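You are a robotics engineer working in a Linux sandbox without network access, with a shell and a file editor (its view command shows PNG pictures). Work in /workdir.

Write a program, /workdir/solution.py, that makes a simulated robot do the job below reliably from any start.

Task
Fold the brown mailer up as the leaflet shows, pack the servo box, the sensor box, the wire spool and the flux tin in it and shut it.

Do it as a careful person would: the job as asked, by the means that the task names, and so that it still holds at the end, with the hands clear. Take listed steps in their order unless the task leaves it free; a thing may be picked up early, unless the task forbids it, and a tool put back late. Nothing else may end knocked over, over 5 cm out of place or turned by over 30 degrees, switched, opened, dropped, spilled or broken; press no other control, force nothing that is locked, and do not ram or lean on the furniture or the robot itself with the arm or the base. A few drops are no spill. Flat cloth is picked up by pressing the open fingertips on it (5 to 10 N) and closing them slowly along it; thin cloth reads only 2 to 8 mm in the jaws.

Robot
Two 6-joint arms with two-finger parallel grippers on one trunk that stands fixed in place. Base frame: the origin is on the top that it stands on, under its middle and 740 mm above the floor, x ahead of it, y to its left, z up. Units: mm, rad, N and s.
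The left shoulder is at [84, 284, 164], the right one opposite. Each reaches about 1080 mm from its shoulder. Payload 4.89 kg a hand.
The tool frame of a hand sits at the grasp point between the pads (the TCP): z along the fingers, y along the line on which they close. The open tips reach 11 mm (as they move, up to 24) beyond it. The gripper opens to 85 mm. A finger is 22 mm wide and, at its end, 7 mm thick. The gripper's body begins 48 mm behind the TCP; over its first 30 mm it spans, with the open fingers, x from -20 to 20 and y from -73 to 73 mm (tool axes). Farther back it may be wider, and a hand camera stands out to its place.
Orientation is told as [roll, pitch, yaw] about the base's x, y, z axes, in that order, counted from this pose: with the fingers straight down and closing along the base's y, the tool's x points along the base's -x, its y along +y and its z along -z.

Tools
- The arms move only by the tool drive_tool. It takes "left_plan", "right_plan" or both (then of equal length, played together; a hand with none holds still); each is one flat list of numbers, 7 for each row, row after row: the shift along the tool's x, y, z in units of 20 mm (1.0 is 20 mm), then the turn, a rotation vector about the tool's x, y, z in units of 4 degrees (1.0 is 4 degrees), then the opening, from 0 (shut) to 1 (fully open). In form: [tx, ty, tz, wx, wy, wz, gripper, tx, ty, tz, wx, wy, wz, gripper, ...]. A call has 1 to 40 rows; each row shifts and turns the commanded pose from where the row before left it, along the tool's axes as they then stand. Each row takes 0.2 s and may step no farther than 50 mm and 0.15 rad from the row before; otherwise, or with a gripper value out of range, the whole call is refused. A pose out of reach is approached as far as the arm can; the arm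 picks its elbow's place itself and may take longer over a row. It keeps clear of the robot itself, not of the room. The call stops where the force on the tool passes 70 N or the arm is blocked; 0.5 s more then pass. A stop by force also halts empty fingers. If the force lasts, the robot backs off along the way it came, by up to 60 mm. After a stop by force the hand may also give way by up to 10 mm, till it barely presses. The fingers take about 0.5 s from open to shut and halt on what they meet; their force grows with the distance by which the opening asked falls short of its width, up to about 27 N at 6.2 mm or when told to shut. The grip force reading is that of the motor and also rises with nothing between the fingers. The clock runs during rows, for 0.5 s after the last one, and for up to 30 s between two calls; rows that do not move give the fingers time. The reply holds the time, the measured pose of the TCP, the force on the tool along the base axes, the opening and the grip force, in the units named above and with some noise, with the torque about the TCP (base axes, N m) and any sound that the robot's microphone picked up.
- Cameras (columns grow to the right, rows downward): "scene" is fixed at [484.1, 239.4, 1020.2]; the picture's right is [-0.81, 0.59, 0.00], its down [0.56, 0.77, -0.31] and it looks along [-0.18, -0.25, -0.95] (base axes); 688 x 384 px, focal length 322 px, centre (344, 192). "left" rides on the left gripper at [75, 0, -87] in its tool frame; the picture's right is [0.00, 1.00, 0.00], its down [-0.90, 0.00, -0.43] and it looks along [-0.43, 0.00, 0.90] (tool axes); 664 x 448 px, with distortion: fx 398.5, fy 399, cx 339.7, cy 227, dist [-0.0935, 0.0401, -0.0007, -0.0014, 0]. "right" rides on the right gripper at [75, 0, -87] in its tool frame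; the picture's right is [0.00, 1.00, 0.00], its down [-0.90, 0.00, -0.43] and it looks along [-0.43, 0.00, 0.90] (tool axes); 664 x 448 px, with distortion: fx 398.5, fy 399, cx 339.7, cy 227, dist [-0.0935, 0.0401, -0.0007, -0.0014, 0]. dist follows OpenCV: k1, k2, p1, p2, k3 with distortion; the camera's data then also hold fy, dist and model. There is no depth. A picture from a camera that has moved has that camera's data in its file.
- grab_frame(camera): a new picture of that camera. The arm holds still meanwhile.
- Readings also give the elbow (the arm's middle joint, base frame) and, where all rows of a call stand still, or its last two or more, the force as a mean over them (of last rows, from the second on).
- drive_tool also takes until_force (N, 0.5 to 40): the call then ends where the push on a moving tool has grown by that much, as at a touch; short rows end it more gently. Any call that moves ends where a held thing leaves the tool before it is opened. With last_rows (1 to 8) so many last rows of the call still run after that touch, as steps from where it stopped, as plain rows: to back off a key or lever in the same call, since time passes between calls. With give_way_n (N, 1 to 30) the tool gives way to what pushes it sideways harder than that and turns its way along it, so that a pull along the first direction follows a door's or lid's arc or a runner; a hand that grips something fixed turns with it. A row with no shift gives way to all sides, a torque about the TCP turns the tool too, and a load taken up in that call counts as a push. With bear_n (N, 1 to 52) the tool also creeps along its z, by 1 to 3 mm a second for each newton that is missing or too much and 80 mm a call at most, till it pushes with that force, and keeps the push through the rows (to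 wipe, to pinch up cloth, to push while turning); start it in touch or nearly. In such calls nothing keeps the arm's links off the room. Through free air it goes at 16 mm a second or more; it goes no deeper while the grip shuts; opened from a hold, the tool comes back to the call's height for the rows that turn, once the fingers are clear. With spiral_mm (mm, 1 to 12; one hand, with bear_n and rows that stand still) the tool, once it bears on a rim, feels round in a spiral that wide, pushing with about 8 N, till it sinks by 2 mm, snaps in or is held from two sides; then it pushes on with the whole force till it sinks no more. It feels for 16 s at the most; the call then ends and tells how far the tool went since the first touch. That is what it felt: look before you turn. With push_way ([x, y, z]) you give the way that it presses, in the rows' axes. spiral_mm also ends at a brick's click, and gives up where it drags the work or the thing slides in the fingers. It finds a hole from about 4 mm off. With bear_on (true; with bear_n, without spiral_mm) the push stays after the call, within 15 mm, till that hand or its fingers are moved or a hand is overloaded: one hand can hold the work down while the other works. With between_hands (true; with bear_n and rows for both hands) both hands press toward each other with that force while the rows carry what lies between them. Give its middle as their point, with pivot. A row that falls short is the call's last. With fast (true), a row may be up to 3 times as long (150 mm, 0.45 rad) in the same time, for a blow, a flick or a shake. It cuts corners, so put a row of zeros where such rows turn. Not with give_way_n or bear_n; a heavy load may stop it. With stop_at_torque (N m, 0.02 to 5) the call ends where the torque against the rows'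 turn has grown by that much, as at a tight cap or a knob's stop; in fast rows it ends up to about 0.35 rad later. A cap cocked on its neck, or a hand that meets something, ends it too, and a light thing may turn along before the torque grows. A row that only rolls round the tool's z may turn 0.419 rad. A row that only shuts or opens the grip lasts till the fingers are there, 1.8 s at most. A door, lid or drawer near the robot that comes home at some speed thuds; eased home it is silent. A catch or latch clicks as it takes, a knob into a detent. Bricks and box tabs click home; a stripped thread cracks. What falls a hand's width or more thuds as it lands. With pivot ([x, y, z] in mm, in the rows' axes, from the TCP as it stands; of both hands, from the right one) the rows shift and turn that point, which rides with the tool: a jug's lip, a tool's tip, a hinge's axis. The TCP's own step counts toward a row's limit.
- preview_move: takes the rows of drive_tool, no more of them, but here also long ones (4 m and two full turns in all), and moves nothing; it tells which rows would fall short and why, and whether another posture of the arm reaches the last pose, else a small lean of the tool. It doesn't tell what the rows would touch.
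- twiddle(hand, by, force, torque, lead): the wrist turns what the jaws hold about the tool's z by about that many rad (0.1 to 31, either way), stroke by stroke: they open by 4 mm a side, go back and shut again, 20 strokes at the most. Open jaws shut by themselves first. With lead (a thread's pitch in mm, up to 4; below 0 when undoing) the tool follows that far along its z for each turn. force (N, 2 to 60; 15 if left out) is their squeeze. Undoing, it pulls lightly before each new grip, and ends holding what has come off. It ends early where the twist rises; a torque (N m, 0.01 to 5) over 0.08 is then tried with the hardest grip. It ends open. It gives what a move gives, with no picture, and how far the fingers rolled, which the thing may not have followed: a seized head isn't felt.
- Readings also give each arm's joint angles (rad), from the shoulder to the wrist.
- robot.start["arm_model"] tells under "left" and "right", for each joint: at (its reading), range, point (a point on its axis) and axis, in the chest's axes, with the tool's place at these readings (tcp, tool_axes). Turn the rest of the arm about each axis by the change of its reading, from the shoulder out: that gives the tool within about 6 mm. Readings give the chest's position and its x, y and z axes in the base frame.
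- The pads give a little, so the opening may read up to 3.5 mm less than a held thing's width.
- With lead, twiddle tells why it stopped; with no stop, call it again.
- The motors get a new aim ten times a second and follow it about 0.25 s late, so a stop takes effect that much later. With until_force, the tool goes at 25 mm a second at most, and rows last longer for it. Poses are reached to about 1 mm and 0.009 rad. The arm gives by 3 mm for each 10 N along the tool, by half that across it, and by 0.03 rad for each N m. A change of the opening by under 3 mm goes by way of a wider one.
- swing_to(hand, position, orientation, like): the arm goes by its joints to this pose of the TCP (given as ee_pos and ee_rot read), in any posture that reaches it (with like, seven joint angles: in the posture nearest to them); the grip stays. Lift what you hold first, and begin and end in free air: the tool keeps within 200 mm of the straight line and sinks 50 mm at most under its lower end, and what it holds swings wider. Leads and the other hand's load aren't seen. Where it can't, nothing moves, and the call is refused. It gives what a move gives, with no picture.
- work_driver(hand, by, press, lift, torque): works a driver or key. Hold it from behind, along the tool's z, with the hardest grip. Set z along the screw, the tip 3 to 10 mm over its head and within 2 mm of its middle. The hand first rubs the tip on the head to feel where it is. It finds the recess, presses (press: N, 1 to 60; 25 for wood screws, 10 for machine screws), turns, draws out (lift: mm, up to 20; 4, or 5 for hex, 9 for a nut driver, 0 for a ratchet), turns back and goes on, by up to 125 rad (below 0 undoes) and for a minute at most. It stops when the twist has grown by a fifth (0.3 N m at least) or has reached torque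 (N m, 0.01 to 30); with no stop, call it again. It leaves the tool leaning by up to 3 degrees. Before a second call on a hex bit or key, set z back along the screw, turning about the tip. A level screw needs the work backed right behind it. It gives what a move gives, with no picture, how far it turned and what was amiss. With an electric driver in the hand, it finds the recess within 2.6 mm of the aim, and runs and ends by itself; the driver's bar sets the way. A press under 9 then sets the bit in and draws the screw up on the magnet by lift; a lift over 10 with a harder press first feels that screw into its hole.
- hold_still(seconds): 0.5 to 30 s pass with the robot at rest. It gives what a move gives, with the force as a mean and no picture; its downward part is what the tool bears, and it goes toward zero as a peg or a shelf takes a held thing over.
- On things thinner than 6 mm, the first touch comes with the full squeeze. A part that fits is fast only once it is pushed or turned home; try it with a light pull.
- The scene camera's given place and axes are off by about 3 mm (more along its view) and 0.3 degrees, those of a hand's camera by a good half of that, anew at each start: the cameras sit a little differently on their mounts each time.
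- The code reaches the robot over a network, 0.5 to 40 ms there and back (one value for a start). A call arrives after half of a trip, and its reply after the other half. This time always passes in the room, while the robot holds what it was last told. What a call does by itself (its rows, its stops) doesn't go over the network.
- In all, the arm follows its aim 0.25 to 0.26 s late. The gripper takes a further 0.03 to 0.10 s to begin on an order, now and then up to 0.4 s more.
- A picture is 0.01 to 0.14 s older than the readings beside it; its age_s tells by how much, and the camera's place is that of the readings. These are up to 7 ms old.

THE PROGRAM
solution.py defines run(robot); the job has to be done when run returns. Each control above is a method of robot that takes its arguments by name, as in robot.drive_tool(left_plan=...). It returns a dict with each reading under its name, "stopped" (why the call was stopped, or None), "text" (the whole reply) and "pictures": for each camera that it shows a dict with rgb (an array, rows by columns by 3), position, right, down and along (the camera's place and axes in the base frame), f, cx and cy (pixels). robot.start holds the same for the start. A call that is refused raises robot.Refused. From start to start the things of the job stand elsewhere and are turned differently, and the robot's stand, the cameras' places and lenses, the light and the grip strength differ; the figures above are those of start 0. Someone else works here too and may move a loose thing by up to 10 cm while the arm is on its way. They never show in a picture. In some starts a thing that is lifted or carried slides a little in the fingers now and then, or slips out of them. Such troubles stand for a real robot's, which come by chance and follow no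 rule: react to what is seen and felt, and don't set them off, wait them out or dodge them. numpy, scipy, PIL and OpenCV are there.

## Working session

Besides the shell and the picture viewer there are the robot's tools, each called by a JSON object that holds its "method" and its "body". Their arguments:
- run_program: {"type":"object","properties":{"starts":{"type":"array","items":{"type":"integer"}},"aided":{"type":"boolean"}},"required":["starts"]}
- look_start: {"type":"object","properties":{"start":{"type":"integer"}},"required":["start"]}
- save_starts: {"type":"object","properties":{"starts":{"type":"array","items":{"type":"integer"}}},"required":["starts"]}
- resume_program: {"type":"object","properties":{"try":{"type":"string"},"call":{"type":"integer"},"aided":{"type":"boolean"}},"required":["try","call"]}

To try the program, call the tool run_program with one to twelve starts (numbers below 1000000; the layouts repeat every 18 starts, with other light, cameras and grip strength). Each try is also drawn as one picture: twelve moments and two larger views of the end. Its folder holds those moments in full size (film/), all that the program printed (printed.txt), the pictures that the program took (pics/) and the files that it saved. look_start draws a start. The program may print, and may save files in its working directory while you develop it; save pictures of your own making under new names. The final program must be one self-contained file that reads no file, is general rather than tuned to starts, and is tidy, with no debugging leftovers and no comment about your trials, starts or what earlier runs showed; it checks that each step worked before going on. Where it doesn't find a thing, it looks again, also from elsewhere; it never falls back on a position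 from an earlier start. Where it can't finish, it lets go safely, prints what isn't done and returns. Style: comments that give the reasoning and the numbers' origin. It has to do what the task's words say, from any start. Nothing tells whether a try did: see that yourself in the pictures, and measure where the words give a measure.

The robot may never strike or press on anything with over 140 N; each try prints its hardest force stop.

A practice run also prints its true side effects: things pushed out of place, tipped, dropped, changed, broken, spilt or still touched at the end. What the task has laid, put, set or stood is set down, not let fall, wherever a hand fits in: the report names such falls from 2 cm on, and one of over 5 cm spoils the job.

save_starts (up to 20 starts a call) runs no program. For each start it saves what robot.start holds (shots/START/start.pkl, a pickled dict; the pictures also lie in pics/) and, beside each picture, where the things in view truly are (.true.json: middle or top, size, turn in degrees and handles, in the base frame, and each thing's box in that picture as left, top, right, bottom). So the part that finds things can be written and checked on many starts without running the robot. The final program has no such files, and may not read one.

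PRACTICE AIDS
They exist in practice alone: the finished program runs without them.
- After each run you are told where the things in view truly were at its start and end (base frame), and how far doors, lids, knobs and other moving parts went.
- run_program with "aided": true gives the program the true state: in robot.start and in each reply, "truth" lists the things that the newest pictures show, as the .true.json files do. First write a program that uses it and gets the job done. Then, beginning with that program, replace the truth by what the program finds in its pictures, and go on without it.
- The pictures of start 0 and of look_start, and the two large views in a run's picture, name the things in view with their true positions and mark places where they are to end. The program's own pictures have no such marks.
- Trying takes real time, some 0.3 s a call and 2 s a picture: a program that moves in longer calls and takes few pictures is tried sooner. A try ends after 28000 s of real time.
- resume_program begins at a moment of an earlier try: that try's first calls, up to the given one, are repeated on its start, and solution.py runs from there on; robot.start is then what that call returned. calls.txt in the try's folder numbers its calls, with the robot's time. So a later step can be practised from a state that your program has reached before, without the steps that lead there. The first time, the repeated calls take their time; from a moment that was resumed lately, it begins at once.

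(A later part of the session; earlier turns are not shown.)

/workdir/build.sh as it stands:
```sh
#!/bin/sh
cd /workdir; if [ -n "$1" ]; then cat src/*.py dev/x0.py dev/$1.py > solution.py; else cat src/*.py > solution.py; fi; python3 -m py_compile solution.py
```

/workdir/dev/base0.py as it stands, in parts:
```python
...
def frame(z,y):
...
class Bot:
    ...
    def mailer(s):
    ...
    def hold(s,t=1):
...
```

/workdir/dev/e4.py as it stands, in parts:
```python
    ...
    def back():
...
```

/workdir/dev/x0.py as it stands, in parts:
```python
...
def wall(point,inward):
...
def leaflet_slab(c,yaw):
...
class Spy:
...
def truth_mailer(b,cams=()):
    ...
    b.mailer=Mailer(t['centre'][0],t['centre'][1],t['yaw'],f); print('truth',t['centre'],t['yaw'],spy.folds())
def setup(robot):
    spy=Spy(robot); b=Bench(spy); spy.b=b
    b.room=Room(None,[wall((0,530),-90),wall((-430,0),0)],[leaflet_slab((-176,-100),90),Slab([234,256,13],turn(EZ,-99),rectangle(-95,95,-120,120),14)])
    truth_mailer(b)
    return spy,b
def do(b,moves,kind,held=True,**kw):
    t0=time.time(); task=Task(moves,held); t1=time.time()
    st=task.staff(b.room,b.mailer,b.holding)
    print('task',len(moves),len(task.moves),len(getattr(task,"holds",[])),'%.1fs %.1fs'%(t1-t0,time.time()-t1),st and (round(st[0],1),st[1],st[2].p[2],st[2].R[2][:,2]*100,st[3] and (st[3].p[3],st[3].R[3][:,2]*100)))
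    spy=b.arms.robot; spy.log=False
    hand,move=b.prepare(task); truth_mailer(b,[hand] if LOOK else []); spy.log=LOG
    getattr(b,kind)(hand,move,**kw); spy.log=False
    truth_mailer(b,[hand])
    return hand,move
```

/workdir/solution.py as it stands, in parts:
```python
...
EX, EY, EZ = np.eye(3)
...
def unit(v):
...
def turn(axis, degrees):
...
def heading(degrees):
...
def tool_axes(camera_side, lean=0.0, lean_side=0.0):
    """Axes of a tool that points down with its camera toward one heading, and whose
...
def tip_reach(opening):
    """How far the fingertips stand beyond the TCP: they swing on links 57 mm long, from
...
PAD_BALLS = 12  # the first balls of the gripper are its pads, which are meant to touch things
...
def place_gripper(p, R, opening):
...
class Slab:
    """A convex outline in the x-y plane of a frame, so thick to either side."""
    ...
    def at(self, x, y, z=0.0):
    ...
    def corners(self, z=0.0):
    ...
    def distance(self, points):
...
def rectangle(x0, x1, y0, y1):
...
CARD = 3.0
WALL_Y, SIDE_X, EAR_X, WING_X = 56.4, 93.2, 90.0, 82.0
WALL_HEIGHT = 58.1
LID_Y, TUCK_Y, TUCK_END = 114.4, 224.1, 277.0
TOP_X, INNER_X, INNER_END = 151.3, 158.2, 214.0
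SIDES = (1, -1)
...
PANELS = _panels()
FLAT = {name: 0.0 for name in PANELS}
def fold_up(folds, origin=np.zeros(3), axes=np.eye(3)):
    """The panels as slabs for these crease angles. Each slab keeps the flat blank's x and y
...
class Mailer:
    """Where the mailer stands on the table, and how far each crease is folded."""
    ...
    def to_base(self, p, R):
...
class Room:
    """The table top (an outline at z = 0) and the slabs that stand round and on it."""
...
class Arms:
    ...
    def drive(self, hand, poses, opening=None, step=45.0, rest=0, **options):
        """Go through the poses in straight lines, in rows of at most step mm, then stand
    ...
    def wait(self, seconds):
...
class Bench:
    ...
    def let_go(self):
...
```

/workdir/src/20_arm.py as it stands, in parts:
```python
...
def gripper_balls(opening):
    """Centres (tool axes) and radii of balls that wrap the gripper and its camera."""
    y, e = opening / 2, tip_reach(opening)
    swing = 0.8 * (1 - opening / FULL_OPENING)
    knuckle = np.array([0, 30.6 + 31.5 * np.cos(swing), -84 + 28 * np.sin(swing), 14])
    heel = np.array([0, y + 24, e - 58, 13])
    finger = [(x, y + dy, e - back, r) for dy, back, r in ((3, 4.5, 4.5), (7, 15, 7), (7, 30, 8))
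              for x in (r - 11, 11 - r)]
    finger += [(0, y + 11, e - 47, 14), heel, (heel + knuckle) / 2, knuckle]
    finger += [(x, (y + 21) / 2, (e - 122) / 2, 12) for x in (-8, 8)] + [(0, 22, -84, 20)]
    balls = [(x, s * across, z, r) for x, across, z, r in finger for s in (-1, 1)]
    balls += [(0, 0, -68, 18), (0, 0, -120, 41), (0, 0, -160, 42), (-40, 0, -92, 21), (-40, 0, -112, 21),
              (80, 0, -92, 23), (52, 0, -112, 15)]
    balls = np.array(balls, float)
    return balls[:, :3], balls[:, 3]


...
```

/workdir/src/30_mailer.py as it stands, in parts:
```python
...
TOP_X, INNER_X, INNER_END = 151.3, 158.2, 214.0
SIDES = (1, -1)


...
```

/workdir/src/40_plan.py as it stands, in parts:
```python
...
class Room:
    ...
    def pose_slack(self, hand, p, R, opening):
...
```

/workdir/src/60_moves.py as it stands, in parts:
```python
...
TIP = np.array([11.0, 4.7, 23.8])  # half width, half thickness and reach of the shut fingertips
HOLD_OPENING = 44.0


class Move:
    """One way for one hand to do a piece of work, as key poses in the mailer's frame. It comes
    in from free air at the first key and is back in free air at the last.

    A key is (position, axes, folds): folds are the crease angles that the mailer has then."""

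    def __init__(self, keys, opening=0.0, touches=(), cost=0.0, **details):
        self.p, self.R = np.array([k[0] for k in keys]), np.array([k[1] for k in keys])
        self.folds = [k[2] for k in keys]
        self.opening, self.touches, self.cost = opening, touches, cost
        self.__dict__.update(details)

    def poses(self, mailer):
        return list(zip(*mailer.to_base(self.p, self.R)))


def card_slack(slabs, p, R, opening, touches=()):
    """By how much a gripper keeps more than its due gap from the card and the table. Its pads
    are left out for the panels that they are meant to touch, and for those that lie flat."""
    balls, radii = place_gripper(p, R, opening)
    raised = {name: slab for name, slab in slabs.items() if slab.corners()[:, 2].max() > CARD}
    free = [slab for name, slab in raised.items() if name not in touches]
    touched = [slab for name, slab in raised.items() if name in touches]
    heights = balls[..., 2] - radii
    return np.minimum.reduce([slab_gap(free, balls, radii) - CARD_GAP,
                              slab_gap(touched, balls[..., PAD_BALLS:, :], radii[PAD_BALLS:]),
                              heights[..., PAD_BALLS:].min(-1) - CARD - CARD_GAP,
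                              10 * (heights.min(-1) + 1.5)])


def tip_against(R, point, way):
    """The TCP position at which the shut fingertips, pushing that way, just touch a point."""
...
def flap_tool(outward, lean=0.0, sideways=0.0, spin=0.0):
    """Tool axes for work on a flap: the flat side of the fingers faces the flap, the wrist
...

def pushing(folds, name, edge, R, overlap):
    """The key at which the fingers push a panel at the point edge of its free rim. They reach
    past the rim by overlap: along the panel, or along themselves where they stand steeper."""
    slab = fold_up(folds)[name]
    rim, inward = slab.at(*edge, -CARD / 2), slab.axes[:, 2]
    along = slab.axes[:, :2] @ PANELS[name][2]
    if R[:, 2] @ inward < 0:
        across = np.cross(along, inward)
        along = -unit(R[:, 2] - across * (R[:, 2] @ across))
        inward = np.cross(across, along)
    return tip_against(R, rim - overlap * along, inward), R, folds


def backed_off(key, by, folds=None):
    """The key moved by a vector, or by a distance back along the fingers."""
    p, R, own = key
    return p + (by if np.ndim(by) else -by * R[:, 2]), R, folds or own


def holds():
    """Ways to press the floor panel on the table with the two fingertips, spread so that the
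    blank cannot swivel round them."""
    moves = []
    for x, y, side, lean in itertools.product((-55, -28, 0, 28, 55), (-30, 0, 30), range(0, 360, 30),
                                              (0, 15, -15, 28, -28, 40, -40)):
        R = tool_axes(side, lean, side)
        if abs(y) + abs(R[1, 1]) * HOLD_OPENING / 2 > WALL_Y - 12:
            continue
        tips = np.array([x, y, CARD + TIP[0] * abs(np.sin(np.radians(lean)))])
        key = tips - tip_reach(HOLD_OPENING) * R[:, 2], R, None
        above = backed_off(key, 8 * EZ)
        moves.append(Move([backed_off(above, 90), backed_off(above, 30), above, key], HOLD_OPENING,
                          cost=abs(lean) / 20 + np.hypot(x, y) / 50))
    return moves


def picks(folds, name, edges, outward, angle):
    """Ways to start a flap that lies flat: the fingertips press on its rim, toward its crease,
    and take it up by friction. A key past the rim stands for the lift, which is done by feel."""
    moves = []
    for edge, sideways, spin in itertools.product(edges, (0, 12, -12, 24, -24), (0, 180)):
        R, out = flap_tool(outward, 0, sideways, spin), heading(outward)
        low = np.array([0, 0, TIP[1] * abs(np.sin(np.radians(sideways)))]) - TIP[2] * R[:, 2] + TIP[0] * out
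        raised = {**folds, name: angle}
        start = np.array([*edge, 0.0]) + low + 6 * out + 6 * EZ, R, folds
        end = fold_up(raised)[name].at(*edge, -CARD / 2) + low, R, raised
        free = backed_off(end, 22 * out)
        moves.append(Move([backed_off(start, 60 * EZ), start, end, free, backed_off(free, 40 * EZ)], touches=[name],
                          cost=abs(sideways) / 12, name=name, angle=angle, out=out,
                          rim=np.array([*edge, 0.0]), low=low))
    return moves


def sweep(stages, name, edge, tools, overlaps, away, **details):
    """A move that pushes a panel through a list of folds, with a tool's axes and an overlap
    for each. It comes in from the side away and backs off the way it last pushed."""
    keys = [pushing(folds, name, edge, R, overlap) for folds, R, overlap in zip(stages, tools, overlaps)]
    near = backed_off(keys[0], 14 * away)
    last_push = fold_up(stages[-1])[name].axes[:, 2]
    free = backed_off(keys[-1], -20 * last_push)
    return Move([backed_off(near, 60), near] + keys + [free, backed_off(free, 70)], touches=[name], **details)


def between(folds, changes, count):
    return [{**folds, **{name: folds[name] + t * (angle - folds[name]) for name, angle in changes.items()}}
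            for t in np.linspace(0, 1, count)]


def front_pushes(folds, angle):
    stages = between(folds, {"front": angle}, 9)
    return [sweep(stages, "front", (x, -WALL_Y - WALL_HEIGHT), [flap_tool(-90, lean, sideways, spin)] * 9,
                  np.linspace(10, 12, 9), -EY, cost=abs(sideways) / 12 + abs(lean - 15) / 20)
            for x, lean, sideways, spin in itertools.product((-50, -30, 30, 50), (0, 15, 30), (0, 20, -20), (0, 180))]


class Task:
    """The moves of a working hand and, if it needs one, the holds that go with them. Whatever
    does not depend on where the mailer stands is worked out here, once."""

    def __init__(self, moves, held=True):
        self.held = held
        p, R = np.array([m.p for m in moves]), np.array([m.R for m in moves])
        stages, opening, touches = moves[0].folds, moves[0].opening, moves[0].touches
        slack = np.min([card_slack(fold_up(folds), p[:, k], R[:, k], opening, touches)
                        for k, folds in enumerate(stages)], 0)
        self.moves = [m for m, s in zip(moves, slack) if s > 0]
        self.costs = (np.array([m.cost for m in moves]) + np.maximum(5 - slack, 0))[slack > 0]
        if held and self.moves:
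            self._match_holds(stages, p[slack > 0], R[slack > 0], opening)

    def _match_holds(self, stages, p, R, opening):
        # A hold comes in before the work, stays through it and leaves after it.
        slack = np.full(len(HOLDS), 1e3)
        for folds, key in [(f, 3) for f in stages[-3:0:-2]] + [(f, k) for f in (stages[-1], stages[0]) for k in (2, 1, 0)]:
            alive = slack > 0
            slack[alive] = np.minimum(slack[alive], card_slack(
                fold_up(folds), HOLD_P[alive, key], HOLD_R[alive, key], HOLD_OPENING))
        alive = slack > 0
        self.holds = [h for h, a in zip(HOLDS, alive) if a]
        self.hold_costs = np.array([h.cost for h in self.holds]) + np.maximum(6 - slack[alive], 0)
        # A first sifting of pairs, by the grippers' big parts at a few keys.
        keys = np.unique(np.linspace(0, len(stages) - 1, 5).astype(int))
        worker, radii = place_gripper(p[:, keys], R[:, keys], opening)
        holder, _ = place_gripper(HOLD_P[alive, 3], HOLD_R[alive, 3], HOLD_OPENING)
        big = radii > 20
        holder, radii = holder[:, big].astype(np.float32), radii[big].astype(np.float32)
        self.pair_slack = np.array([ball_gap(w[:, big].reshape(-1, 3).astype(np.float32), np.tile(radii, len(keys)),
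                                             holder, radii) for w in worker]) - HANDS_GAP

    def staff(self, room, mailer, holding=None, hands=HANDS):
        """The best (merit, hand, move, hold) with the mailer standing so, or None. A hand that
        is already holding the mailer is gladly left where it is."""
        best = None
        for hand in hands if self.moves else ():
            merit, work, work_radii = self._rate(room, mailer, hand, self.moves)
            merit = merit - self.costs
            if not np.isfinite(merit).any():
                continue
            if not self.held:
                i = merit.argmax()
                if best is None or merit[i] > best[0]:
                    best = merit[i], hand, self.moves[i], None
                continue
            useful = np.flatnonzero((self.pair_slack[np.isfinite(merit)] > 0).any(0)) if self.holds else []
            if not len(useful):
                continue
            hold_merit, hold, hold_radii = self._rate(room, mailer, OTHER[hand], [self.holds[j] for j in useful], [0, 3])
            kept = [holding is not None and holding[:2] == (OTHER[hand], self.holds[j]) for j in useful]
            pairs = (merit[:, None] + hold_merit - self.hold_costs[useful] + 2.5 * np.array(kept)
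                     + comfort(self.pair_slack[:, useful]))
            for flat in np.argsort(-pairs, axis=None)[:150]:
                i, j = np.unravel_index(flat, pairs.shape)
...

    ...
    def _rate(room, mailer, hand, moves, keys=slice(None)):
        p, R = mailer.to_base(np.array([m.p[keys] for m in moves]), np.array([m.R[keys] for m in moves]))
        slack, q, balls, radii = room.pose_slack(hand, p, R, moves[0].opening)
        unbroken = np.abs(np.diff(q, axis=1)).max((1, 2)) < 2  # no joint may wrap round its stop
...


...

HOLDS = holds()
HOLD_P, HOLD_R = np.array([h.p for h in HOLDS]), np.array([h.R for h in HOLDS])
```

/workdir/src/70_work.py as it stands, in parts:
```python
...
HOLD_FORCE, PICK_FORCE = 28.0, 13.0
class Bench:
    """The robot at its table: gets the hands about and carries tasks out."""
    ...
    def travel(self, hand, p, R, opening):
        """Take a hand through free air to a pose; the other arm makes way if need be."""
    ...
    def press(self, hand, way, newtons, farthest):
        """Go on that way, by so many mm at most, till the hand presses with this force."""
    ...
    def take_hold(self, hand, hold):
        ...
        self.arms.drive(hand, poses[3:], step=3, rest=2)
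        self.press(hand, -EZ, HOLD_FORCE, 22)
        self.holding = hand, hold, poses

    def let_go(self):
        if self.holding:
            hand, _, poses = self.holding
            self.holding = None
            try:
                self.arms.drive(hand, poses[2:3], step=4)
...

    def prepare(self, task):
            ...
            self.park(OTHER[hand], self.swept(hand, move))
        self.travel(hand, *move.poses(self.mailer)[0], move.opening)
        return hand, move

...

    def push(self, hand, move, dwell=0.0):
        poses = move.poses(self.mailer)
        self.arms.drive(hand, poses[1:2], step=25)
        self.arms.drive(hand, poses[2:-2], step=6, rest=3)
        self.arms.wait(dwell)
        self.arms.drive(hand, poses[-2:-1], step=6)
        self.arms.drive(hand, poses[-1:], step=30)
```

```bash
cd /workdir
python3 - <<'E'
s=open('src/60_moves.py').read()
a=s.index('class Move'); b=s.index('def card_slack')
s=s[:a]+'''# A crease that is held for some seconds keeps this share of its bend and springs back by the rest.
SET_SHARE = 0.59


class Move:
    """One way for one hand to do a piece of work, as key poses in the mailer's frame. It comes
    in from free air at the first key and is back in free air at the last.

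    A key is (position, axes, folds): folds are the crease angles that the mailer has then."""

    def __init__(self, keys, opening=0.0, touches=(), cost=0.0, **details):
        self.p, self.R = np.array([k[0] for k in keys]), np.array([k[1] for k in keys])
        self.folds = [k[2] for k in keys]
        self.openings = np.broadcast_to(opening, len(keys))
        self.opening, self.touches, self.cost = self.openings.max(), touches, cost
        self.__dict__.update(details)

    def poses(self, mailer):
        return list(zip(*mailer.to_base(self.p, self.R)))


'''+s[b:]
a=s.index('def pushing'); b=s.index('def backed_off')
s=s[:a]+'''def pushing(folds, slab, way, edge, R, overlap, rides):
    """The key at which the fingers push a panel at the point edge of its free rim, reaching
    past the rim by overlap. If the rim rides on fingers that stand steeper than the panel,
    the overlap is taken along them."""
    rim, inward = slab.at(*edge, -CARD / 2), slab.axes[:, 2]
    along = slab.axes[:, :2] @ way
    if rides and R[:, 2] @ inward < 0:
        across = np.cross(along, inward)
        along = -unit(R[:, 2] - across * (R[:, 2] @ across))
        inward = np.cross(across, along)
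    return tip_against(R, rim - overlap * along, inward), R, folds


'''+s[b:]
a=s.index('def holds'); b=s.index('def picks')
s=s[:a]+'''def holds():
    """Ways to press the blank on the table with the two fingertips, spread so that it cannot
    swivel round them: on the floor panel, or on an outer side wall that still lies flat."""
    places = [("floor", x, y) for x in (-54, -27, 0, 27, 54) for y in (-28, 0, 28)]
    places += [(("outer", s), s * 125, y) for s in SIDES for y in (-20, 0, 20)]
    moves = []
    for (panel, x, y), side, lean in itertools.product(places, range(0, 360, 30), (0, 15, -15, 28, -28, 40, -40)):
        R = tool_axes(side, lean, side)
        if abs(y) + abs(R[1, 1]) * HOLD_OPENING / 2 > WALL_Y - 12:
            continue
        tips = np.array([x, y, CARD + TIP[0] * abs(np.sin(np.radians(lean)))])
        key = tips - tip_reach(HOLD_OPENING) * R[:, 2], R, None
        above = backed_off(key, 8 * EZ)
        moves.append(Move([backed_off(above, 90), backed_off(above, 30), above, key], HOLD_OPENING, [panel],
                          cost=abs(lean) / 20 + np.hypot(x, y) / 50))
    return moves


'''+s[b:]
a=s.index('def sweep'); b=s.index('class Task')
s=s[:a]+'''def between(folds, changes, count):
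    """So many steps of folds, ending at the changed ones."""
    return [{**folds, **{name: folds[name] + t * (angle - folds[name]) for name, angle in changes.items()}}
            for t in np.arange(1, count + 1) / count]


def sprung_back(before, bent):
    return {name: max(before[name], SET_SHARE * angle) if angle > before[name] else before[name]
            for name, angle in bent.items()}


def sweeps(stages, name, ways, overlap, rides=True, returns=3, also=()):
    """Moves that push a panel through a list of folds and ease it back to where it stays.
    Each way is (a point of the panel's rim, the tool's first and last axes, a cost)."""
    peak = len(stages) - 1
    rest = sprung_back(stages[0], stages[-1])
    stages = stages + between(stages[-1], rest, returns)
    progress = np.r_[np.linspace(0, 1, peak + 1), np.linspace(1, SET_SHARE, returns + 1)[1:]]
    slabs = [fold_up(folds)[name] for folds in stages]
    first_push, last_push = slabs[0].axes[:, 2], slabs[-1].axes[:, 2]
    moves = []
    for edge, first, last, cost in ways:
        twist = Rotation.from_matrix(last @ first.T).as_rotvec()
        tools = Rotation.from_rotvec(progress[:, None] * twist).as_matrix() @ first
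        keys = [pushing(folds, slab, PANELS[name][2], edge, R, overlap, rides)
                for folds, slab, R in zip(stages, slabs, tools)]
        near = backed_off(keys[0], -16 * unit(first_push * [1, 1, 0] if first_push[2] > 0 else first_push))
        free = backed_off(keys[-1], -16 * last_push)
        moves.append(Move([backed_off(near, 60), near] + keys + [free, backed_off(free, 70)], touches=[name, *also],
                          cost=cost, peak=peak + 2))
    return moves


def front_pushes(folds, angle):
    ways = [((x, -WALL_Y - WALL_HEIGHT), *[flap_tool(-90, lean, sideways, spin)] * 2, abs(sideways) / 12 + abs(lean - 15) / 20)
            for x, lean, sideways, spin in itertools.product((-50, -30, 30, 50), (0, 15, 30), (0, 20, -20), (0, 180))]
    return sweeps([folds] + between(folds, {"front": angle}, 9), "front", ways, 11)


def back_pushes(folds, angle):
    """The back wall is raised by the lid and the tuck flap on it: a push on the far end of
    such a chain bends the crease with the longest lever, and the others only give a little."""
    loaded = {**folds, "back": folds["back"] + 12, "lid": folds["lid"] + 10, "tuck": folds["tuck"] + 3}
    ways = [((x, TUCK_END), flap_tool(90, 25, sideways, spin), flap_tool(90, lean, sideways, spin),
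             abs(sideways) / 12 + abs(x) / 40)
            for x, lean, sideways, spin in itertools.product((0, -35, 35), (0, 25), (0, 20, -20), (0, 180))]
    return sweeps([folds, loaded] + between(loaded, {"back": angle}, 12), "tuck", ways, 15, returns=6)


def ear_pushes(folds, name, angle):
    """An ear is pushed low down, where the push has little lever on the springy wall."""
    s, toward = name[1], np.sign(PANELS[name][1][1])
    ways = [((s * 141.5, toward * 74), *[tool_axes(side, lean, (0 if s > 0 else 180) + aside)] * 2, lean / 30 + abs(aside) / 40)
            for lean, aside, side in itertools.product((0, 15, 30, 45), (0, 30, -30), range(0, 360, 45))
            if lean or not aside]
    return sweeps([folds] + between(folds, {name: angle}, 10), name, ways, 13, rides=False)


def side_rolls(folds, s):
    """The side flap comes up about its innermost crease till it meets the ears, and then rolls over."""
    outer, top, inner = ("outer", s), ("top", s), ("inner", s)
    loaded = {**folds, outer: folds[outer] + 12, top: folds[top] + 6, inner: folds[inner] + 6}
    upright = between(loaded, {outer: 90}, 6)
    rolled = between(upright[-1], {top: 68, inner: 68}, 6)
    outward = 0 if s > 0 else 180
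    ways = [((s * INNER_END, y), flap_tool(outward, 30, s * sideways, spin), flap_tool(outward, lean, s * sideways, spin),
             abs(sideways) / 12 + abs(y) / 12)
            for y, lean, sideways, spin in itertools.product((0, -12), (0, 15), (0, 12, 24, -12), (0, 180))]
    return sweeps([folds, loaded] + upright + rolled, inner, ways, 14, returns=5, also=[top])


def side_pinches(folds, s):
    """One finger of the open hand presses the rolled flap down into the box, the other comes
    down outside; then they squeeze the double wall, which sets its tabs in their slots."""
    outer, top, inner = ("outer", s), ("top", s), ("inner", s)
    pressed = [folds] + between(folds, {outer: 90, top: 62, inner: 62}, 5)
    squeezed = between(pressed[-1], {top: 90, inner: 90}, 4)
    pads = [fold_up(f)[inner].at(s * (INNER_END - 15), 0, -CARD / 2)[[0, 2]] * [s, 1] for f in pressed + squeezed]
    outside = [inside + 66 for inside, _ in pads[:6]] + list(SIDE_X + CARD / 2 + np.array([12, 7, 3, 0]))
    moves = []
    for y, sideways, camera in itertools.product((0, -10), (0, 12, 24, -12), (90, -90)):
        R = tool_axes(camera, sideways, -90)
        keys, openings = [], []
        for f, (inside, height), out in zip(pressed + squeezed, pads, outside):
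            tips = np.array([s * (inside + out) / 2, y, max(height, 20) + TIP[0] * abs(np.sin(np.radians(sideways)))])
            keys.append((tips - tip_reach(out - inside) * R[:, 2], R, f))
            openings.append(out - inside)
        keys = [backed_off(keys[0], 60), backed_off(keys[0], 15)] + keys + [keys[-1], backed_off(keys[-1], 70)]
        moves.append(Move(keys, [66, 66] + openings + [30, 30], [outer, top, inner, ("front ear", s), ("back ear", s)],
                          abs(sideways) / 12 + abs(y) / 12))
    return moves


'''+s[b:]
s=s.replace('''    def __init__(self, moves, held=True):
        self.held = held
''','''    def __init__(self, moves, hold_on=()):
        self.hold_on = hold_on
''')
s=s.replace('''        stages, opening, touches = moves[0].folds, moves[0].opening, moves[0].touches
        slack = np.min([card_slack(fold_up(folds), p[:, k], R[:, k], opening, touches)''','''        stages, openings, touches = moves[0].folds, moves[0].openings, moves[0].touches
        slack = np.min([card_slack(fold_up(folds), p[:, k], R[:, k], openings[k], touches)''')
s=s.replace("        if held and self.moves:\n            self._match_holds(stages, p[slack > 0], R[slack > 0], opening)","        if hold_on and self.moves:\n            self._match_holds(stages, p[slack > 0], R[slack > 0], openings.max())")
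s=s.replace("        slack = np.full(len(HOLDS), 1e3)\n","        slack = np.array([1e3 if h.touches[0] in self.hold_on else -1 for h in HOLDS])\n")
s=s.replace("if not self.held:","if not self.hold_on:")
s=s.replace("HOLD_OPENING = 44.0","HOLD_OPENING = 54.0")
open('src/60_moves.py','w').write(s)

s=open('src/70_work.py').read()
a=s.index('    def push(')
s=s[:a]+'''    def push(self, hand, move, dwell=0.0):
        """Push a flap over, hold it there while the crease takes its set, and ease it back."""
        poses = move.poses(self.mailer)
        self.arms.drive(hand, poses[1:2], step=25)
        self.arms.drive(hand, poses[2:move.peak + 1], step=8, rest=1)
        self.arms.wait(dwell)
        self.arms.drive(hand, poses[move.peak + 1:-1], step=12)
        self.arms.drive(hand, poses[-1:], step=30)

    def pinch(self, hand, move):
        poses = move.poses(self.mailer)
        self.arms.drive(hand, poses[1:2], step=25)
        self.arms.drive(hand, poses[2:8], step=6)
        for pose, opening in zip(poses[8:-2], move.openings[8:-2]):
            self.arms.drive(hand, [pose], opening, step=6)
        self.arms.drive(hand, [], 0, rest=5)
        self.arms.drive(hand, [], move.openings[-1], rest=3)
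        self.arms.drive(hand, poses[-1:], step=30)

'''
s=s.replace("        self.travel(hand, *move.poses(self.mailer)[0], move.opening)","        self.travel(hand, *move.poses(self.mailer)[0], move.openings[0])")
open('src/70_work.py','w').write(s)
s=open('dev/x0.py').read()
s=s.replace("def do(b,moves,kind,held=True,**kw):","def do(b,moves,kind,held=['floor'],**kw):")
s=s.replace("def setup(robot):\n    spy=Spy(robot); b=Bench(spy); spy.b=b","def setup(robot):\n    spy=Spy(robot); b=Bench(spy); spy.b=b; spy.h='left'")
open('dev/x0.py','w').write(s)
E
cat > dev/t1.py <<'E'
import sys; sys.path[:0]=['/workdir','/workdir/dev']
from solution import *
room=Room(None,[wall((0,530),-90),wall((-430,0),0)],[leaflet_slab((-176,-100),90),Slab([234,256,13],turn(EZ,-99),rectangle(-95,95,-120,120),14)])
def tasks():
    f=dict(FLAT); FL=['floor']; SD=[('outer',1),('outer',-1)]
    yield 'pick front',picks(f,'front',[(x,-114.5) for x in (-55,-32,32,55)],-90,50),FL
    f={**f,'front':20}; yield 'push front',front_pushes(f,132),FL
    f={**f,'front':77}; yield 'pick tuck',picks(f,'tuck',[(x,277) for x in (-30,0,30)],90,55),FL
    f={**f,'tuck':25}; yield 'push back',back_pushes(f,132),SD
    f={**f,'back':76,'lid':2}
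    for s in SIDES:
        for e in ('front ear','back ear'):
            yield (e,s),ear_pushes(f,(e,s),145),FL+SD
            f={**f,(e,s):85}
    for s in SIDES:
        yield ('pick side',s),picks(f,('inner',s),[(s*214,0)],0 if s>0 else 180,60),FL
        f={**f,('inner',s):15,('top',s):15}
        yield ('roll',s),side_rolls(f,s),FL
        f={**f,('inner',s):40,('top',s):40,('outer',s):53}
        yield ('pinch',s),side_pinches(f,s),FL
        f={**f,('inner',s):90,('top',s):90,('outer',s):90,('front ear',s):90,('back ear',s):90,'front':86,'back':86}
if __name__=='__main__':
  for n,mv,on in tasks():
    t0=time.time(); T=Task(mv,on); out=[]
    for m in (Mailer(323,-148,96),Mailer(300,-60,90),Mailer(250,-60,135),Mailer(250,-60,45)):
        st=T.staff(room,m); out.append(st and '%.1f%s'%(st[0],st[1][0]))
    print(n,len(mv),len(T.moves),len(getattr(T,'holds',[])),out,'%.1fs'%(time.time()-t0))
E
./build.sh x1; python3 dev/t1.py
```

```text
pick front 40 40 772 ['-0.5l', '-0.5l', '-0.5l', '-0.5r'] 3.4s
push front 72 72 275 ['-1.2l', '-1.2r', '-1.2l', '-1.2r'] 3.3s
pick tuck 30 30 625 ['-1.0r', None, '-3.4r', None] 2.1s
push back 36 36 0 [None, None, None, None] 1.2s
('front ear', 1) 80 52 221 ['-1.5l', '-1.5l', '-10.8l', '-1.5l'] 2.6s
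('back ear', 1) 80 4 217 ['-6.0l', None, None, '-10.4l'] 1.5s
('front ear', -1) 80 52 131 ['-1.5r', '-3.1r', '-1.5l', '-9.5r'] 2.7s
('back ear', -1) 80 4 127 ['-6.4r', '-11.2r', '-6.4l', None] 1.3s
('pick side', 1) 10 10 99 ['0.0l', None, None, '0.0l'] 0.5s
('roll', 1) 32 28 11 ['-7.6l', None, None, '-8.1l'] 1.5s
('pinch', 1) 16 0 0 [None, None, None, None] 0.1s
('pick side', -1) 10 9 18 ['-1.4r', '-1.6r', '-0.6r', '-5.9r'] 0.5s
('roll', -1) 32 20 0 [None, None, None, None] 1.0s
('pinch', -1) 16 0 0 [None, None, None, None] 0.1s
```

```bash
cd /workdir && cat > dev/draw.py <<'E'
import sys; sys.path[:0]=['/workdir','/workdir/dev']
from solution import *
def view(folds,hands,az,el=15,size=330,scale=.72,title=''):
    im=np.full((size,size,3),255,np.uint8); d=heading(az)*np.cos(np.radians(el))-EZ*np.sin(np.radians(el)); r=unit(np.cross(d,EZ)); up=np.cross(r,d)
    pr=lambda P:np.stack([size/2+scale*(P@r),size*.78-scale*(P@up)],-1)
    items=[]
    for n,s in fold_up(folds).items(): c=s.corners(); items.append((c.mean(0)@d,'p',pr(c),abs(s.axes[:,2]@unit([.3,.5,.8]))))
    for i,(p,R,w) in enumerate(hands):
        for c,rr in zip(*place_gripper(p,R,w)): items.append((c@d,'b',pr(c),(rr,i)))
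    for z,k,a,b in sorted(items,key=lambda x:-x[0]):
        if k=='p': cv2.fillPoly(im,[a.astype(np.int32)],tuple(float(x) for x in np.array([120,170,220])*(.6+.4*b))); cv2.polylines(im,[a.astype(np.int32)],True,(0,0,0))
        else: cv2.circle(im,tuple(a.astype(int).tolist()),int(b[0]*scale),[(200,0,0),(0,150,0)][b[1]],1)
    cv2.putText(im,title,(3,12),0,.4,(0,0,0)); return im
def worst(move):
    out=[]
    for k,(p,R,f,w) in enumerate(zip(move.p,move.R,move.folds,move.openings)):
        B,r=place_gripper(p,R,w); best=(1e3,)
        for n,s in fold_up(f).items():
            g=s.distance(B)-r
            if n in move.touches or s.corners()[:,2].max()<=3: g[:PAD_BALLS]=1e3
            if g.min()<best[0]: best=(round(float(g.min()),1),n,int(g.argmin()))
        out.append((k,*best))
    return sorted(out,key=lambda x:x[1])[:3]
E
cat > dev/t2.py <<'E'
from draw import *
import t1
rows=[]
for n,mv,on in t1.tasks():
    if n in (('pinch',1),('roll',-1),('back ear',1),'push back'):
        print(n)
        W=sorted([(worst(m)[0][1],i) for i,m in enumerate(mv)])[::-1]
        for w,i in W[:3]: print('  ',i,worst(mv[i]))
        m=mv[W[0][1]]; ks=np.linspace(2,len(m.p)-3,6).astype(int)
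        rows.append(np.hstack([view(m.folds[k],[(m.p[k],m.R[k],m.openings[k])],{'push back':180,('back ear',1):-70}.get(n,90),title=str((n,int(k)))) for k in ks]))
cv2.imwrite('pics/o1.png',np.vstack(rows))
E
python3 dev/t2.py
```

```text
push back
   31 [(2, 18.7, 'tuck', 12), (3, 19.7, 'tuck', 12), (4, 19.7, 'tuck', 12)]
   30 [(2, 18.7, 'tuck', 12), (3, 19.7, 'tuck', 12), (4, 19.7, 'tuck', 12)]
   25 [(2, 18.7, 'tuck', 12), (3, 19.7, 'tuck', 12), (4, 19.7, 'tuck', 12)]
('back ear', 1)
   63 [(12, 5.7, ('wing', 1), 29), (2, 7.8, ('back ear', 1), 13), (3, 7.9, ('back ear', 1), 13)]
   78 [(10, 4.4, ('front ear', 1), 13), (13, 5.1, ('front ear', 1), 13), (11, 7.0, ('front ear', 1), 13)]
   39 [(4, 3.5, ('wing', 1), 29), (3, 4.9, ('wing', 1), 29), (1, 5.3, ('wing', 1), 17)]
('pinch', 1)
   11 [(11, -0.0, ('inner', 1), 13), (10, 3.1, ('outer', 1), 12), (12, 9.1, ('inner', 1), 13)]
   10 [(11, -0.0, ('inner', 1), 12), (10, 3.1, ('outer', 1), 13), (12, 9.1, ('inner', 1), 12)]
   3 [(11, -0.0, ('inner', 1), 13), (10, 3.1, ('outer', 1), 12), (12, 9.1, ('inner', 1), 13)]
('roll', -1)
   27 [(15, 16.9, 'front', 15), (2, 17.1, ('inner', -1), 13), (3, 17.5, ('inner', -1), 13)]
   26 [(15, 16.9, 'front', 14), (2, 17.1, ('inner', -1), 12), (3, 17.5, ('inner', -1), 12)]
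   19 [(15, 16.4, 'front', 15), (10, 16.6, 'tuck', 18), (2, 17.1, ('inner', -1), 13)]
```

View /workdir/pics/o1.png

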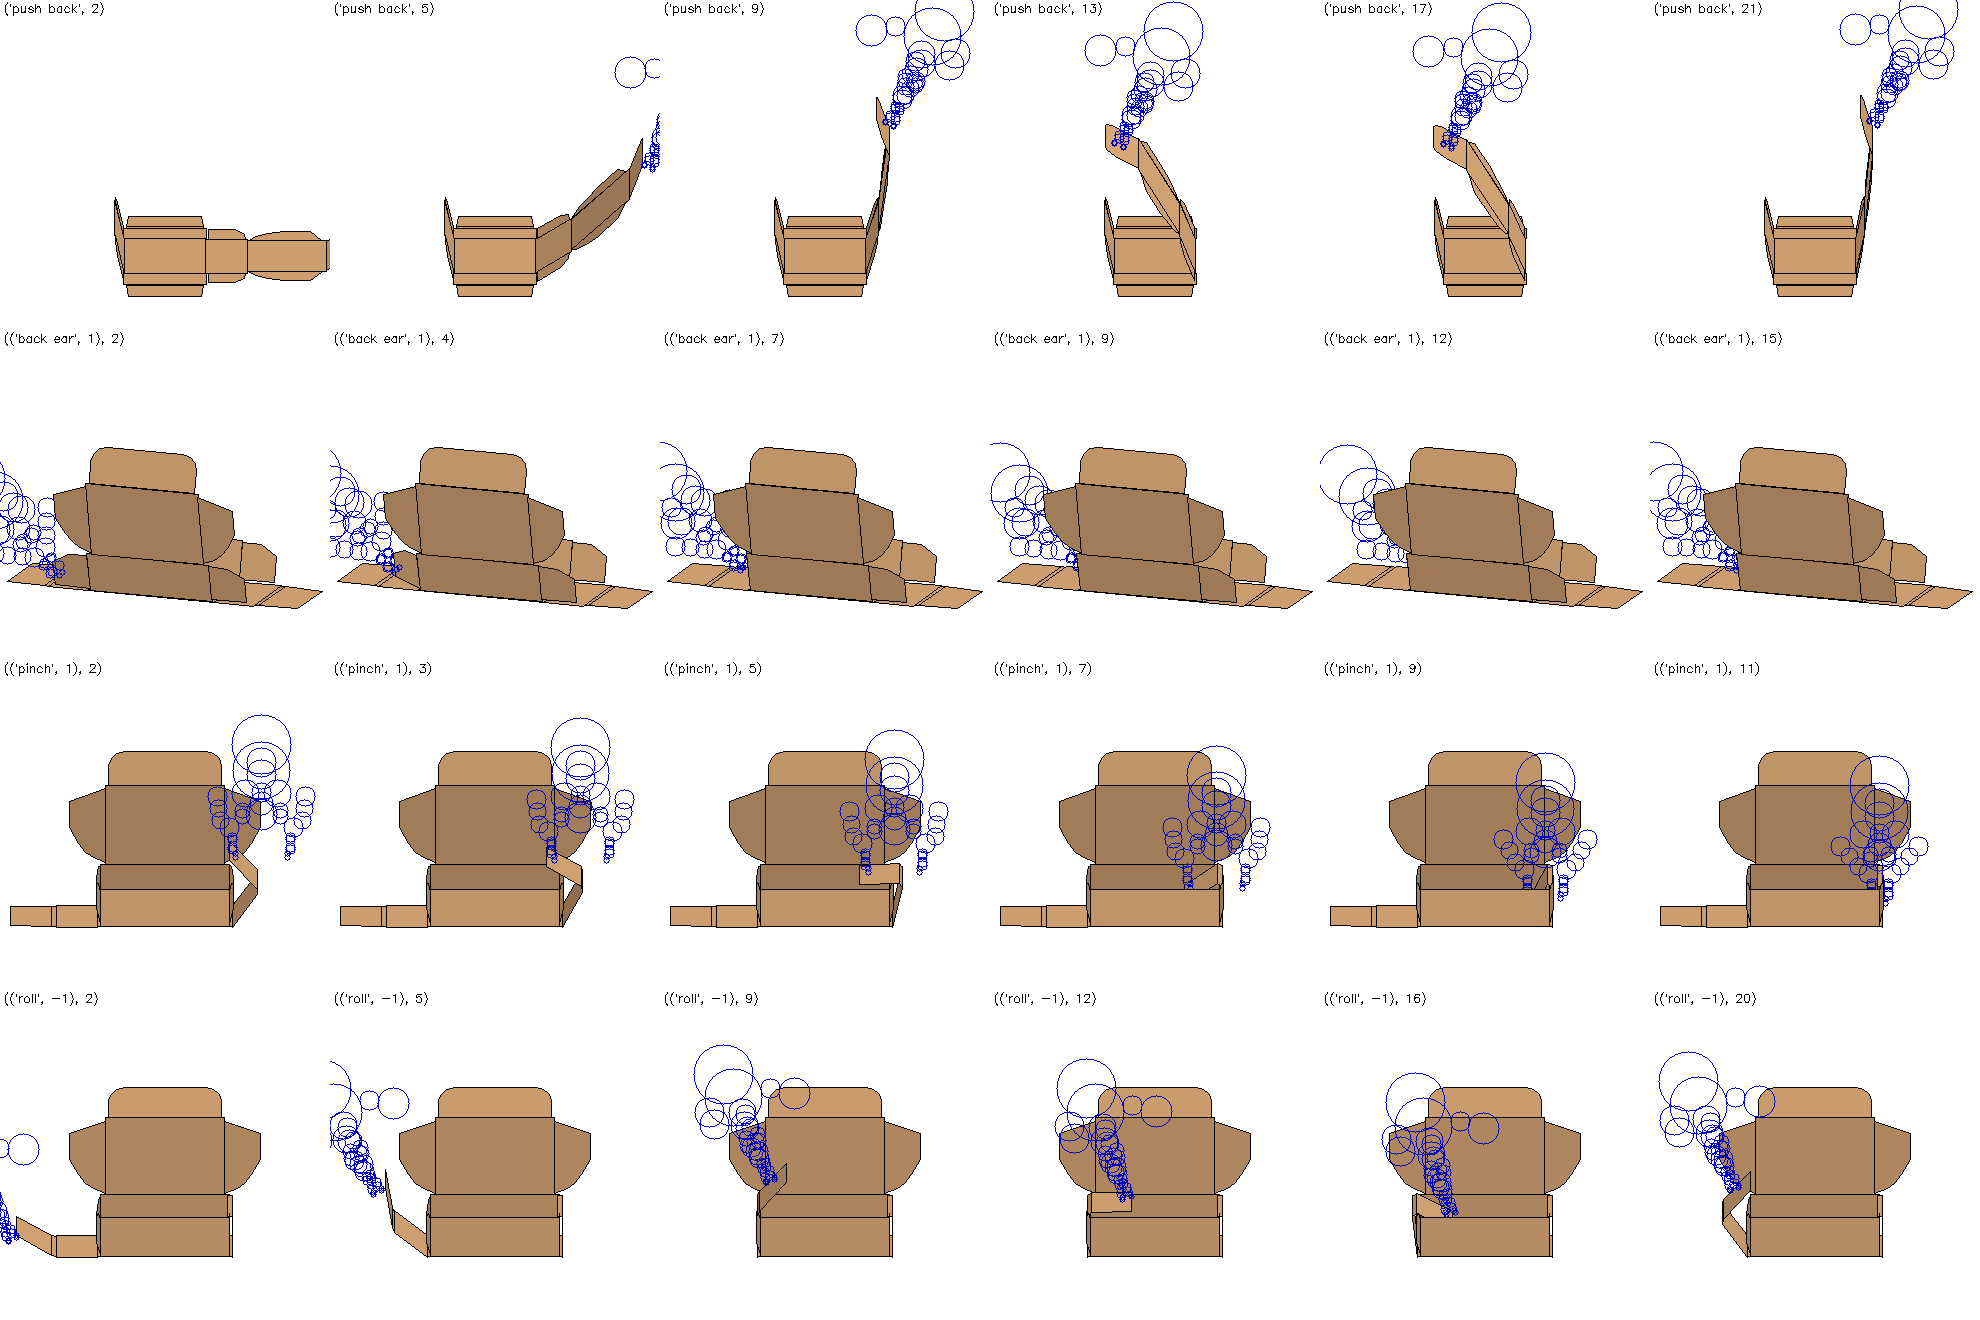

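```bash
cd /workdir && python3 - <<'E'
s=open('src/20_arm.py').read()
s=s.replace("(0, y + 11, e - 47, 14)","(0, y + 15, e - 47, 13.5)")
open('src/20_arm.py','w').write(s)
s=open('src/60_moves.py').read()
a=s.index('def holds'); b=s.index('def picks')
s=s[:a]+'''def presses(places, opening):
    """Ways to hold the blank by pressing it on the table with both fingertips, which are spread
    so that it cannot swivel round them."""
    moves = []
    for (x, y), side, lean in itertools.product(places, range(0, 360, 30), (0, 15, -15, 28, -28, 40, -40)):
        R = tool_axes(side, lean, side)
        if abs(y) + abs(R[1, 1]) * opening / 2 > WALL_Y - 12:
            continue
        tips = np.array([x, y, CARD + TIP[0] * abs(np.sin(np.radians(lean)))])
        key = tips - tip_reach(opening) * R[:, 2], R, None
        above = backed_off(key, 8 * EZ)
        moves.append(Move([backed_off(above, 90), backed_off(above, 30), above, key], opening,
                          cost=abs(lean) / 20 + abs(y) / 50, clamps=False))
    return moves


def clamps(s):
    """Ways to hold the box by a finished double wall, which is 10 mm thick."""
    moves = []
    for y, camera, lean in itertools.product((0, -20, 20), (90, -90), (0, 15, 30, -15)):
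        R = tool_axes(camera, lean, -90)
        key = np.array([s * DOUBLE_WALL_X, y, 50.0]) - (TIP[2] - 22) * R[:, 2], R, None
        moves.append(Move([backed_off(key, 100), backed_off(key, 50), backed_off(key, 15), key], 36,
                          cost=abs(lean) / 20 + abs(y) / 50, clamps=True))
    return moves


FLOOR_PLACES = [(x, y) for x in (-54, -27, 0, 27, 54) for y in (-28, 0, 28)]
ON_FLOOR, NARROWLY_ON_FLOOR = presses(FLOOR_PLACES, 54), presses(FLOOR_PLACES, 20)
ON_SIDE_FLAP = {s: presses([(s * x, 0) for x in (125, 180)], 54) for s in SIDES}
ON_DOUBLE_WALL = {s: clamps(s) for s in SIDES}


'''+s[b:]
s=s.replace("HOLD_OPENING = 54.0\n","")
s=s.replace("HOLDS = holds()\nHOLD_P, HOLD_R = np.array([h.p for h in HOLDS]), np.array([h.R for h in HOLDS])\n","")
s=s.replace("def __init__(self, moves, hold_on=()):\n        self.hold_on = hold_on\n","def __init__(self, moves, holds=()):\n        self.held, self.holds = bool(holds), []\n")
s=s.replace("        if hold_on and self.moves:\n            self._match_holds(stages,","        if holds and self.moves:\n            self._match_holds(holds, stages,")
s=s.replace("if not self.hold_on:","if not self.held:")
a=s.index('    def _match_holds'); b=s.index('        # A first sifting')
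s=s[:a]+'''    def _match_holds(self, holds, stages, p, R, opening):
        # A hold comes in before the work, stays through it and leaves after it.
        hold_p, hold_R = np.array([h.p for h in holds]), np.array([h.R for h in holds])
        openings, slack = np.array([h.opening for h in holds]), np.full(len(holds), 1e3)
        for folds, key in [(f, 3) for f in stages[-3:0:-2]] + [(f, k) for f in (stages[-1], stages[0]) for k in (2, 1, 0)]:
            slabs = fold_up(folds)
            for width in np.unique(openings):
                alive = (slack > 0) & (openings == width)
                slack[alive] = np.minimum(slack[alive], card_slack(slabs, hold_p[alive, key], hold_R[alive, key], width))
        alive = slack > 0
        self.holds = [h for h, a in zip(holds, alive) if a]
        self.hold_costs = np.array([h.cost for h in self.holds]) + np.maximum(6 - slack[alive], 0)
'''+s[b:]
s=s.replace("holder, _ = place_gripper(HOLD_P[alive, 3], HOLD_R[alive, 3], HOLD_OPENING)","holder, _ = place_gripper(hold_p[alive, 3], hold_R[alive, 3], openings.max())")
s=s.replace("slack, q, balls, radii = room.pose_slack(hand, p, R, moves[0].opening)","slack, q, balls, radii = room.pose_slack(hand, p, R, max(m.opening for m in moves))")
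s=s.replace("for lean, aside, side in itertools.product((0, 15, 30, 45), (0, 30, -30), range(0, 360, 45))\n            if lean or not aside]","for lean, aside, side in itertools.product((0, 18, 35, 46, 56), (0, 25, -25), range(0, 360, 45))\n            if lean or not aside]")
open('src/60_moves.py','w').write(s)
s=open('src/30_mailer.py').read()
s=s.replace("SIDES = (1, -1)\n","DOUBLE_WALL_X = SIDE_X - (INNER_X - TOP_X) / 2\nSIDES = (1, -1)\n")
open('src/30_mailer.py','w').write(s)
s=open('src/70_work.py').read()
s=s.replace('''        self.press(hand, -EZ, HOLD_FORCE, 22)
        self.holding = hand, hold, poses
''','''        if hold.clamps:
            self.arms.drive(hand, [], 0, rest=4)
        else:
            self.press(hand, -EZ, HOLD_FORCE, 22)
        self.holding = hand, hold, poses
''')
s=s.replace('''            hand, _, poses = self.holding
            self.holding = None
''','''            hand, hold, poses = self.holding
            self.holding = None
            if hold.clamps:
                self.arms.drive(hand, [], hold.opening, rest=3)
''')
open('src/70_work.py','w').write(s)
s=open('dev/x0.py').read()
s=s.replace("held=['floor']","held=ON_FLOOR")
open('dev/x0.py','w').write(s)
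s=open('dev/t1.py').read()
s=s.replace("FL=['floor']; SD=[('outer',1),('outer',-1)]","FL=ON_FLOOR; SD=ON_SIDE_FLAP[1]+ON_SIDE_FLAP[-1]")
s=s.replace("('front ear','back ear')","('back ear','front ear')")
s=s.replace("side_rolls(f,s),FL","side_rolls(f,s),NARROWLY_ON_FLOOR+(ON_SIDE_FLAP[-1] if s>0 else ON_DOUBLE_WALL[1])").replace("side_pinches(f,s),FL","side_pinches(f,s),NARROWLY_ON_FLOOR+(ON_SIDE_FLAP[-1] if s>0 else ON_DOUBLE_WALL[1])")
open('dev/t1.py','w').write(s)
E
./build.sh x1; python3 dev/t1.py
```

```text
pick front 40 40 772 ['0.0l', '0.0l', '0.0l', '0.0r'] 2.9s
push front 72 72 255 ['-0.6l', '-0.6r', '-0.6l', '-0.6r'] 3.0s
pick tuck 30 30 625 ['-1.0r', None, '-3.4r', None] 2.0s
push back 36 36 42 ['-3.3r', None, None, None] 1.9s
('back ear', 1) 104 21 318 ['-1.8l', '-2.4l', None, '-2.2l'] 1.8s
('front ear', 1) 104 61 280 ['-1.2l', '-1.2l', None, '-1.2l'] 2.7s
('back ear', -1) 104 21 250 ['-2.5r', '-5.8r', '-2.2l', None] 1.7s
('front ear', -1) 104 61 212 ['-1.2r', '-1.8r', '-1.2l', '-7.5r'] 2.9s
('pick side', 1) 10 10 99 ['0.0l', None, None, '0.0l'] 0.5s
('roll', 1) 32 28 144 ['-1.6l', None, None, '-0.8l'] 2.1s
('pinch', 1) 16 10 200 ['-2.4l', '-2.1l', None, '-2.9l'] 1.4s
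('pick side', -1) 10 9 18 ['-1.4r', '-1.6r', '-0.6r', '-5.9r'] 0.5s
('roll', -1) 32 20 18 ['-1.4r', '-1.4r', '-1.4r', None] 1.1s
('pinch', -1) 16 5 33 ['-5.7r', '-5.0r', '-5.7r', '-4.1r'] 1.1s
```

```bash
cd /workdir && python3 - <<'E'
s=open('dev/x0.py').read()
s=s.replace("    truth_mailer(b)\n    return spy,b","    if RESUME:\n        b.mailer=Mailer(*RESUME['mailer']); spy.n=RESUME['call']; b.arms.aim={h:(np.array(p),np.array(R)) for h,(p,R) in RESUME['aim'].items()}; b.arms.opening=RESUME['opening']; spy.T=RESUME['T']\n    else: truth_mailer(b)\n    return spy,b")
s+='''def stage(b,name):
    """True if this stage is to be run; prints a resume mark."""
    global RESUME
    if RESUME:
        if RESUME['name']!=name: return False
        RESUME=None
    else:
        b.let_go(); b.arms.drive('left',[],rest=1); m=b.mailer; spy=b.arms.robot
        open('mark_%s.txt'%name,'w').write(repr(dict(name=name,call=spy.n,mailer=[float(m.origin[0]),float(m.origin[1]),float(m.yaw),{k:float(v) for k,v in m.folds.items()}],aim={h:(p.tolist(),R.tolist()) for h,(p,R) in b.arms.aim.items()},opening={h:float(v) for h,v in b.arms.opening.items()},T=spy.T)))
    print('== STAGE',name,b.arms.robot.n); return True
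'''
open('dev/x0.py','w').write(s)
E
cat > build.sh <<'E'
#!/bin/sh
# build.sh [experiment [try-folder mark]]
cd /workdir
if [ -n "$1" ]; then
  if [ -n "$2" ]; then F=$(find runs/$2* -name "mark_$3.txt" | head -1); R="RESUME=$(cat $F)"; echo $F $(grep -o "'call': [0-9]*" $F); else R="RESUME=None"; fi
  (cat src/*.py; echo "$R"; cat dev/x0.py dev/$1.py) > solution.py
else cat src/*.py > solution.py; fi; python3 -m py_compile solution.py
E
cat > dev/x2.py <<'E'
def run(robot):
    global LOG
    spy,b=setup(robot); F=lambda:b.mailer.folds; SD=ON_SIDE_FLAP[1]+ON_SIDE_FLAP[-1]
    if stage(b,'front'):
        LOG=False
        do(b,picks(F(),'front',[(x,-114.5) for x in (-55,-32,32,55)],-90,50),'pick')
        do(b,front_pushes(F(),133),'push',dwell=8)
    LOG=True
    if stage(b,'back'):
        do(b,picks(F(),'tuck',[(x,277) for x in (-30,0,30)],90,55),'pick')
        do(b,back_pushes(F(),132),'push',SD,dwell=8)
        truth_mailer(b,['scene'])
    for s in SIDES:
      if stage(b,'ears%d'%s):
        for e in ('back ear','front ear'):
            do(b,ear_pushes(F(),(e,s),145),'push',ON_FLOOR+SD,dwell=8)
        truth_mailer(b,['scene'])
    for s in SIDES:
        H=NARROWLY_ON_FLOOR+(ON_SIDE_FLAP[-1] if s>0 else ON_DOUBLE_WALL[1])
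        if stage(b,'side%d'%s):
            do(b,picks(F(),('inner',s),[(s*214,0)],0 if s>0 else 180,60),'pick',ON_FLOOR+NARROWLY_ON_FLOOR)
        if stage(b,'roll%d'%s):
            do(b,side_rolls(F(),s),'push',H,dwell=8)
        if stage(b,'pinch%d'%s):
            do(b,side_pinches(F(),s),'pinch',H)
            truth_mailer(b,['scene'])
    stage(b,'end')
E
./build.sh x2
```

```text
(no output)
```

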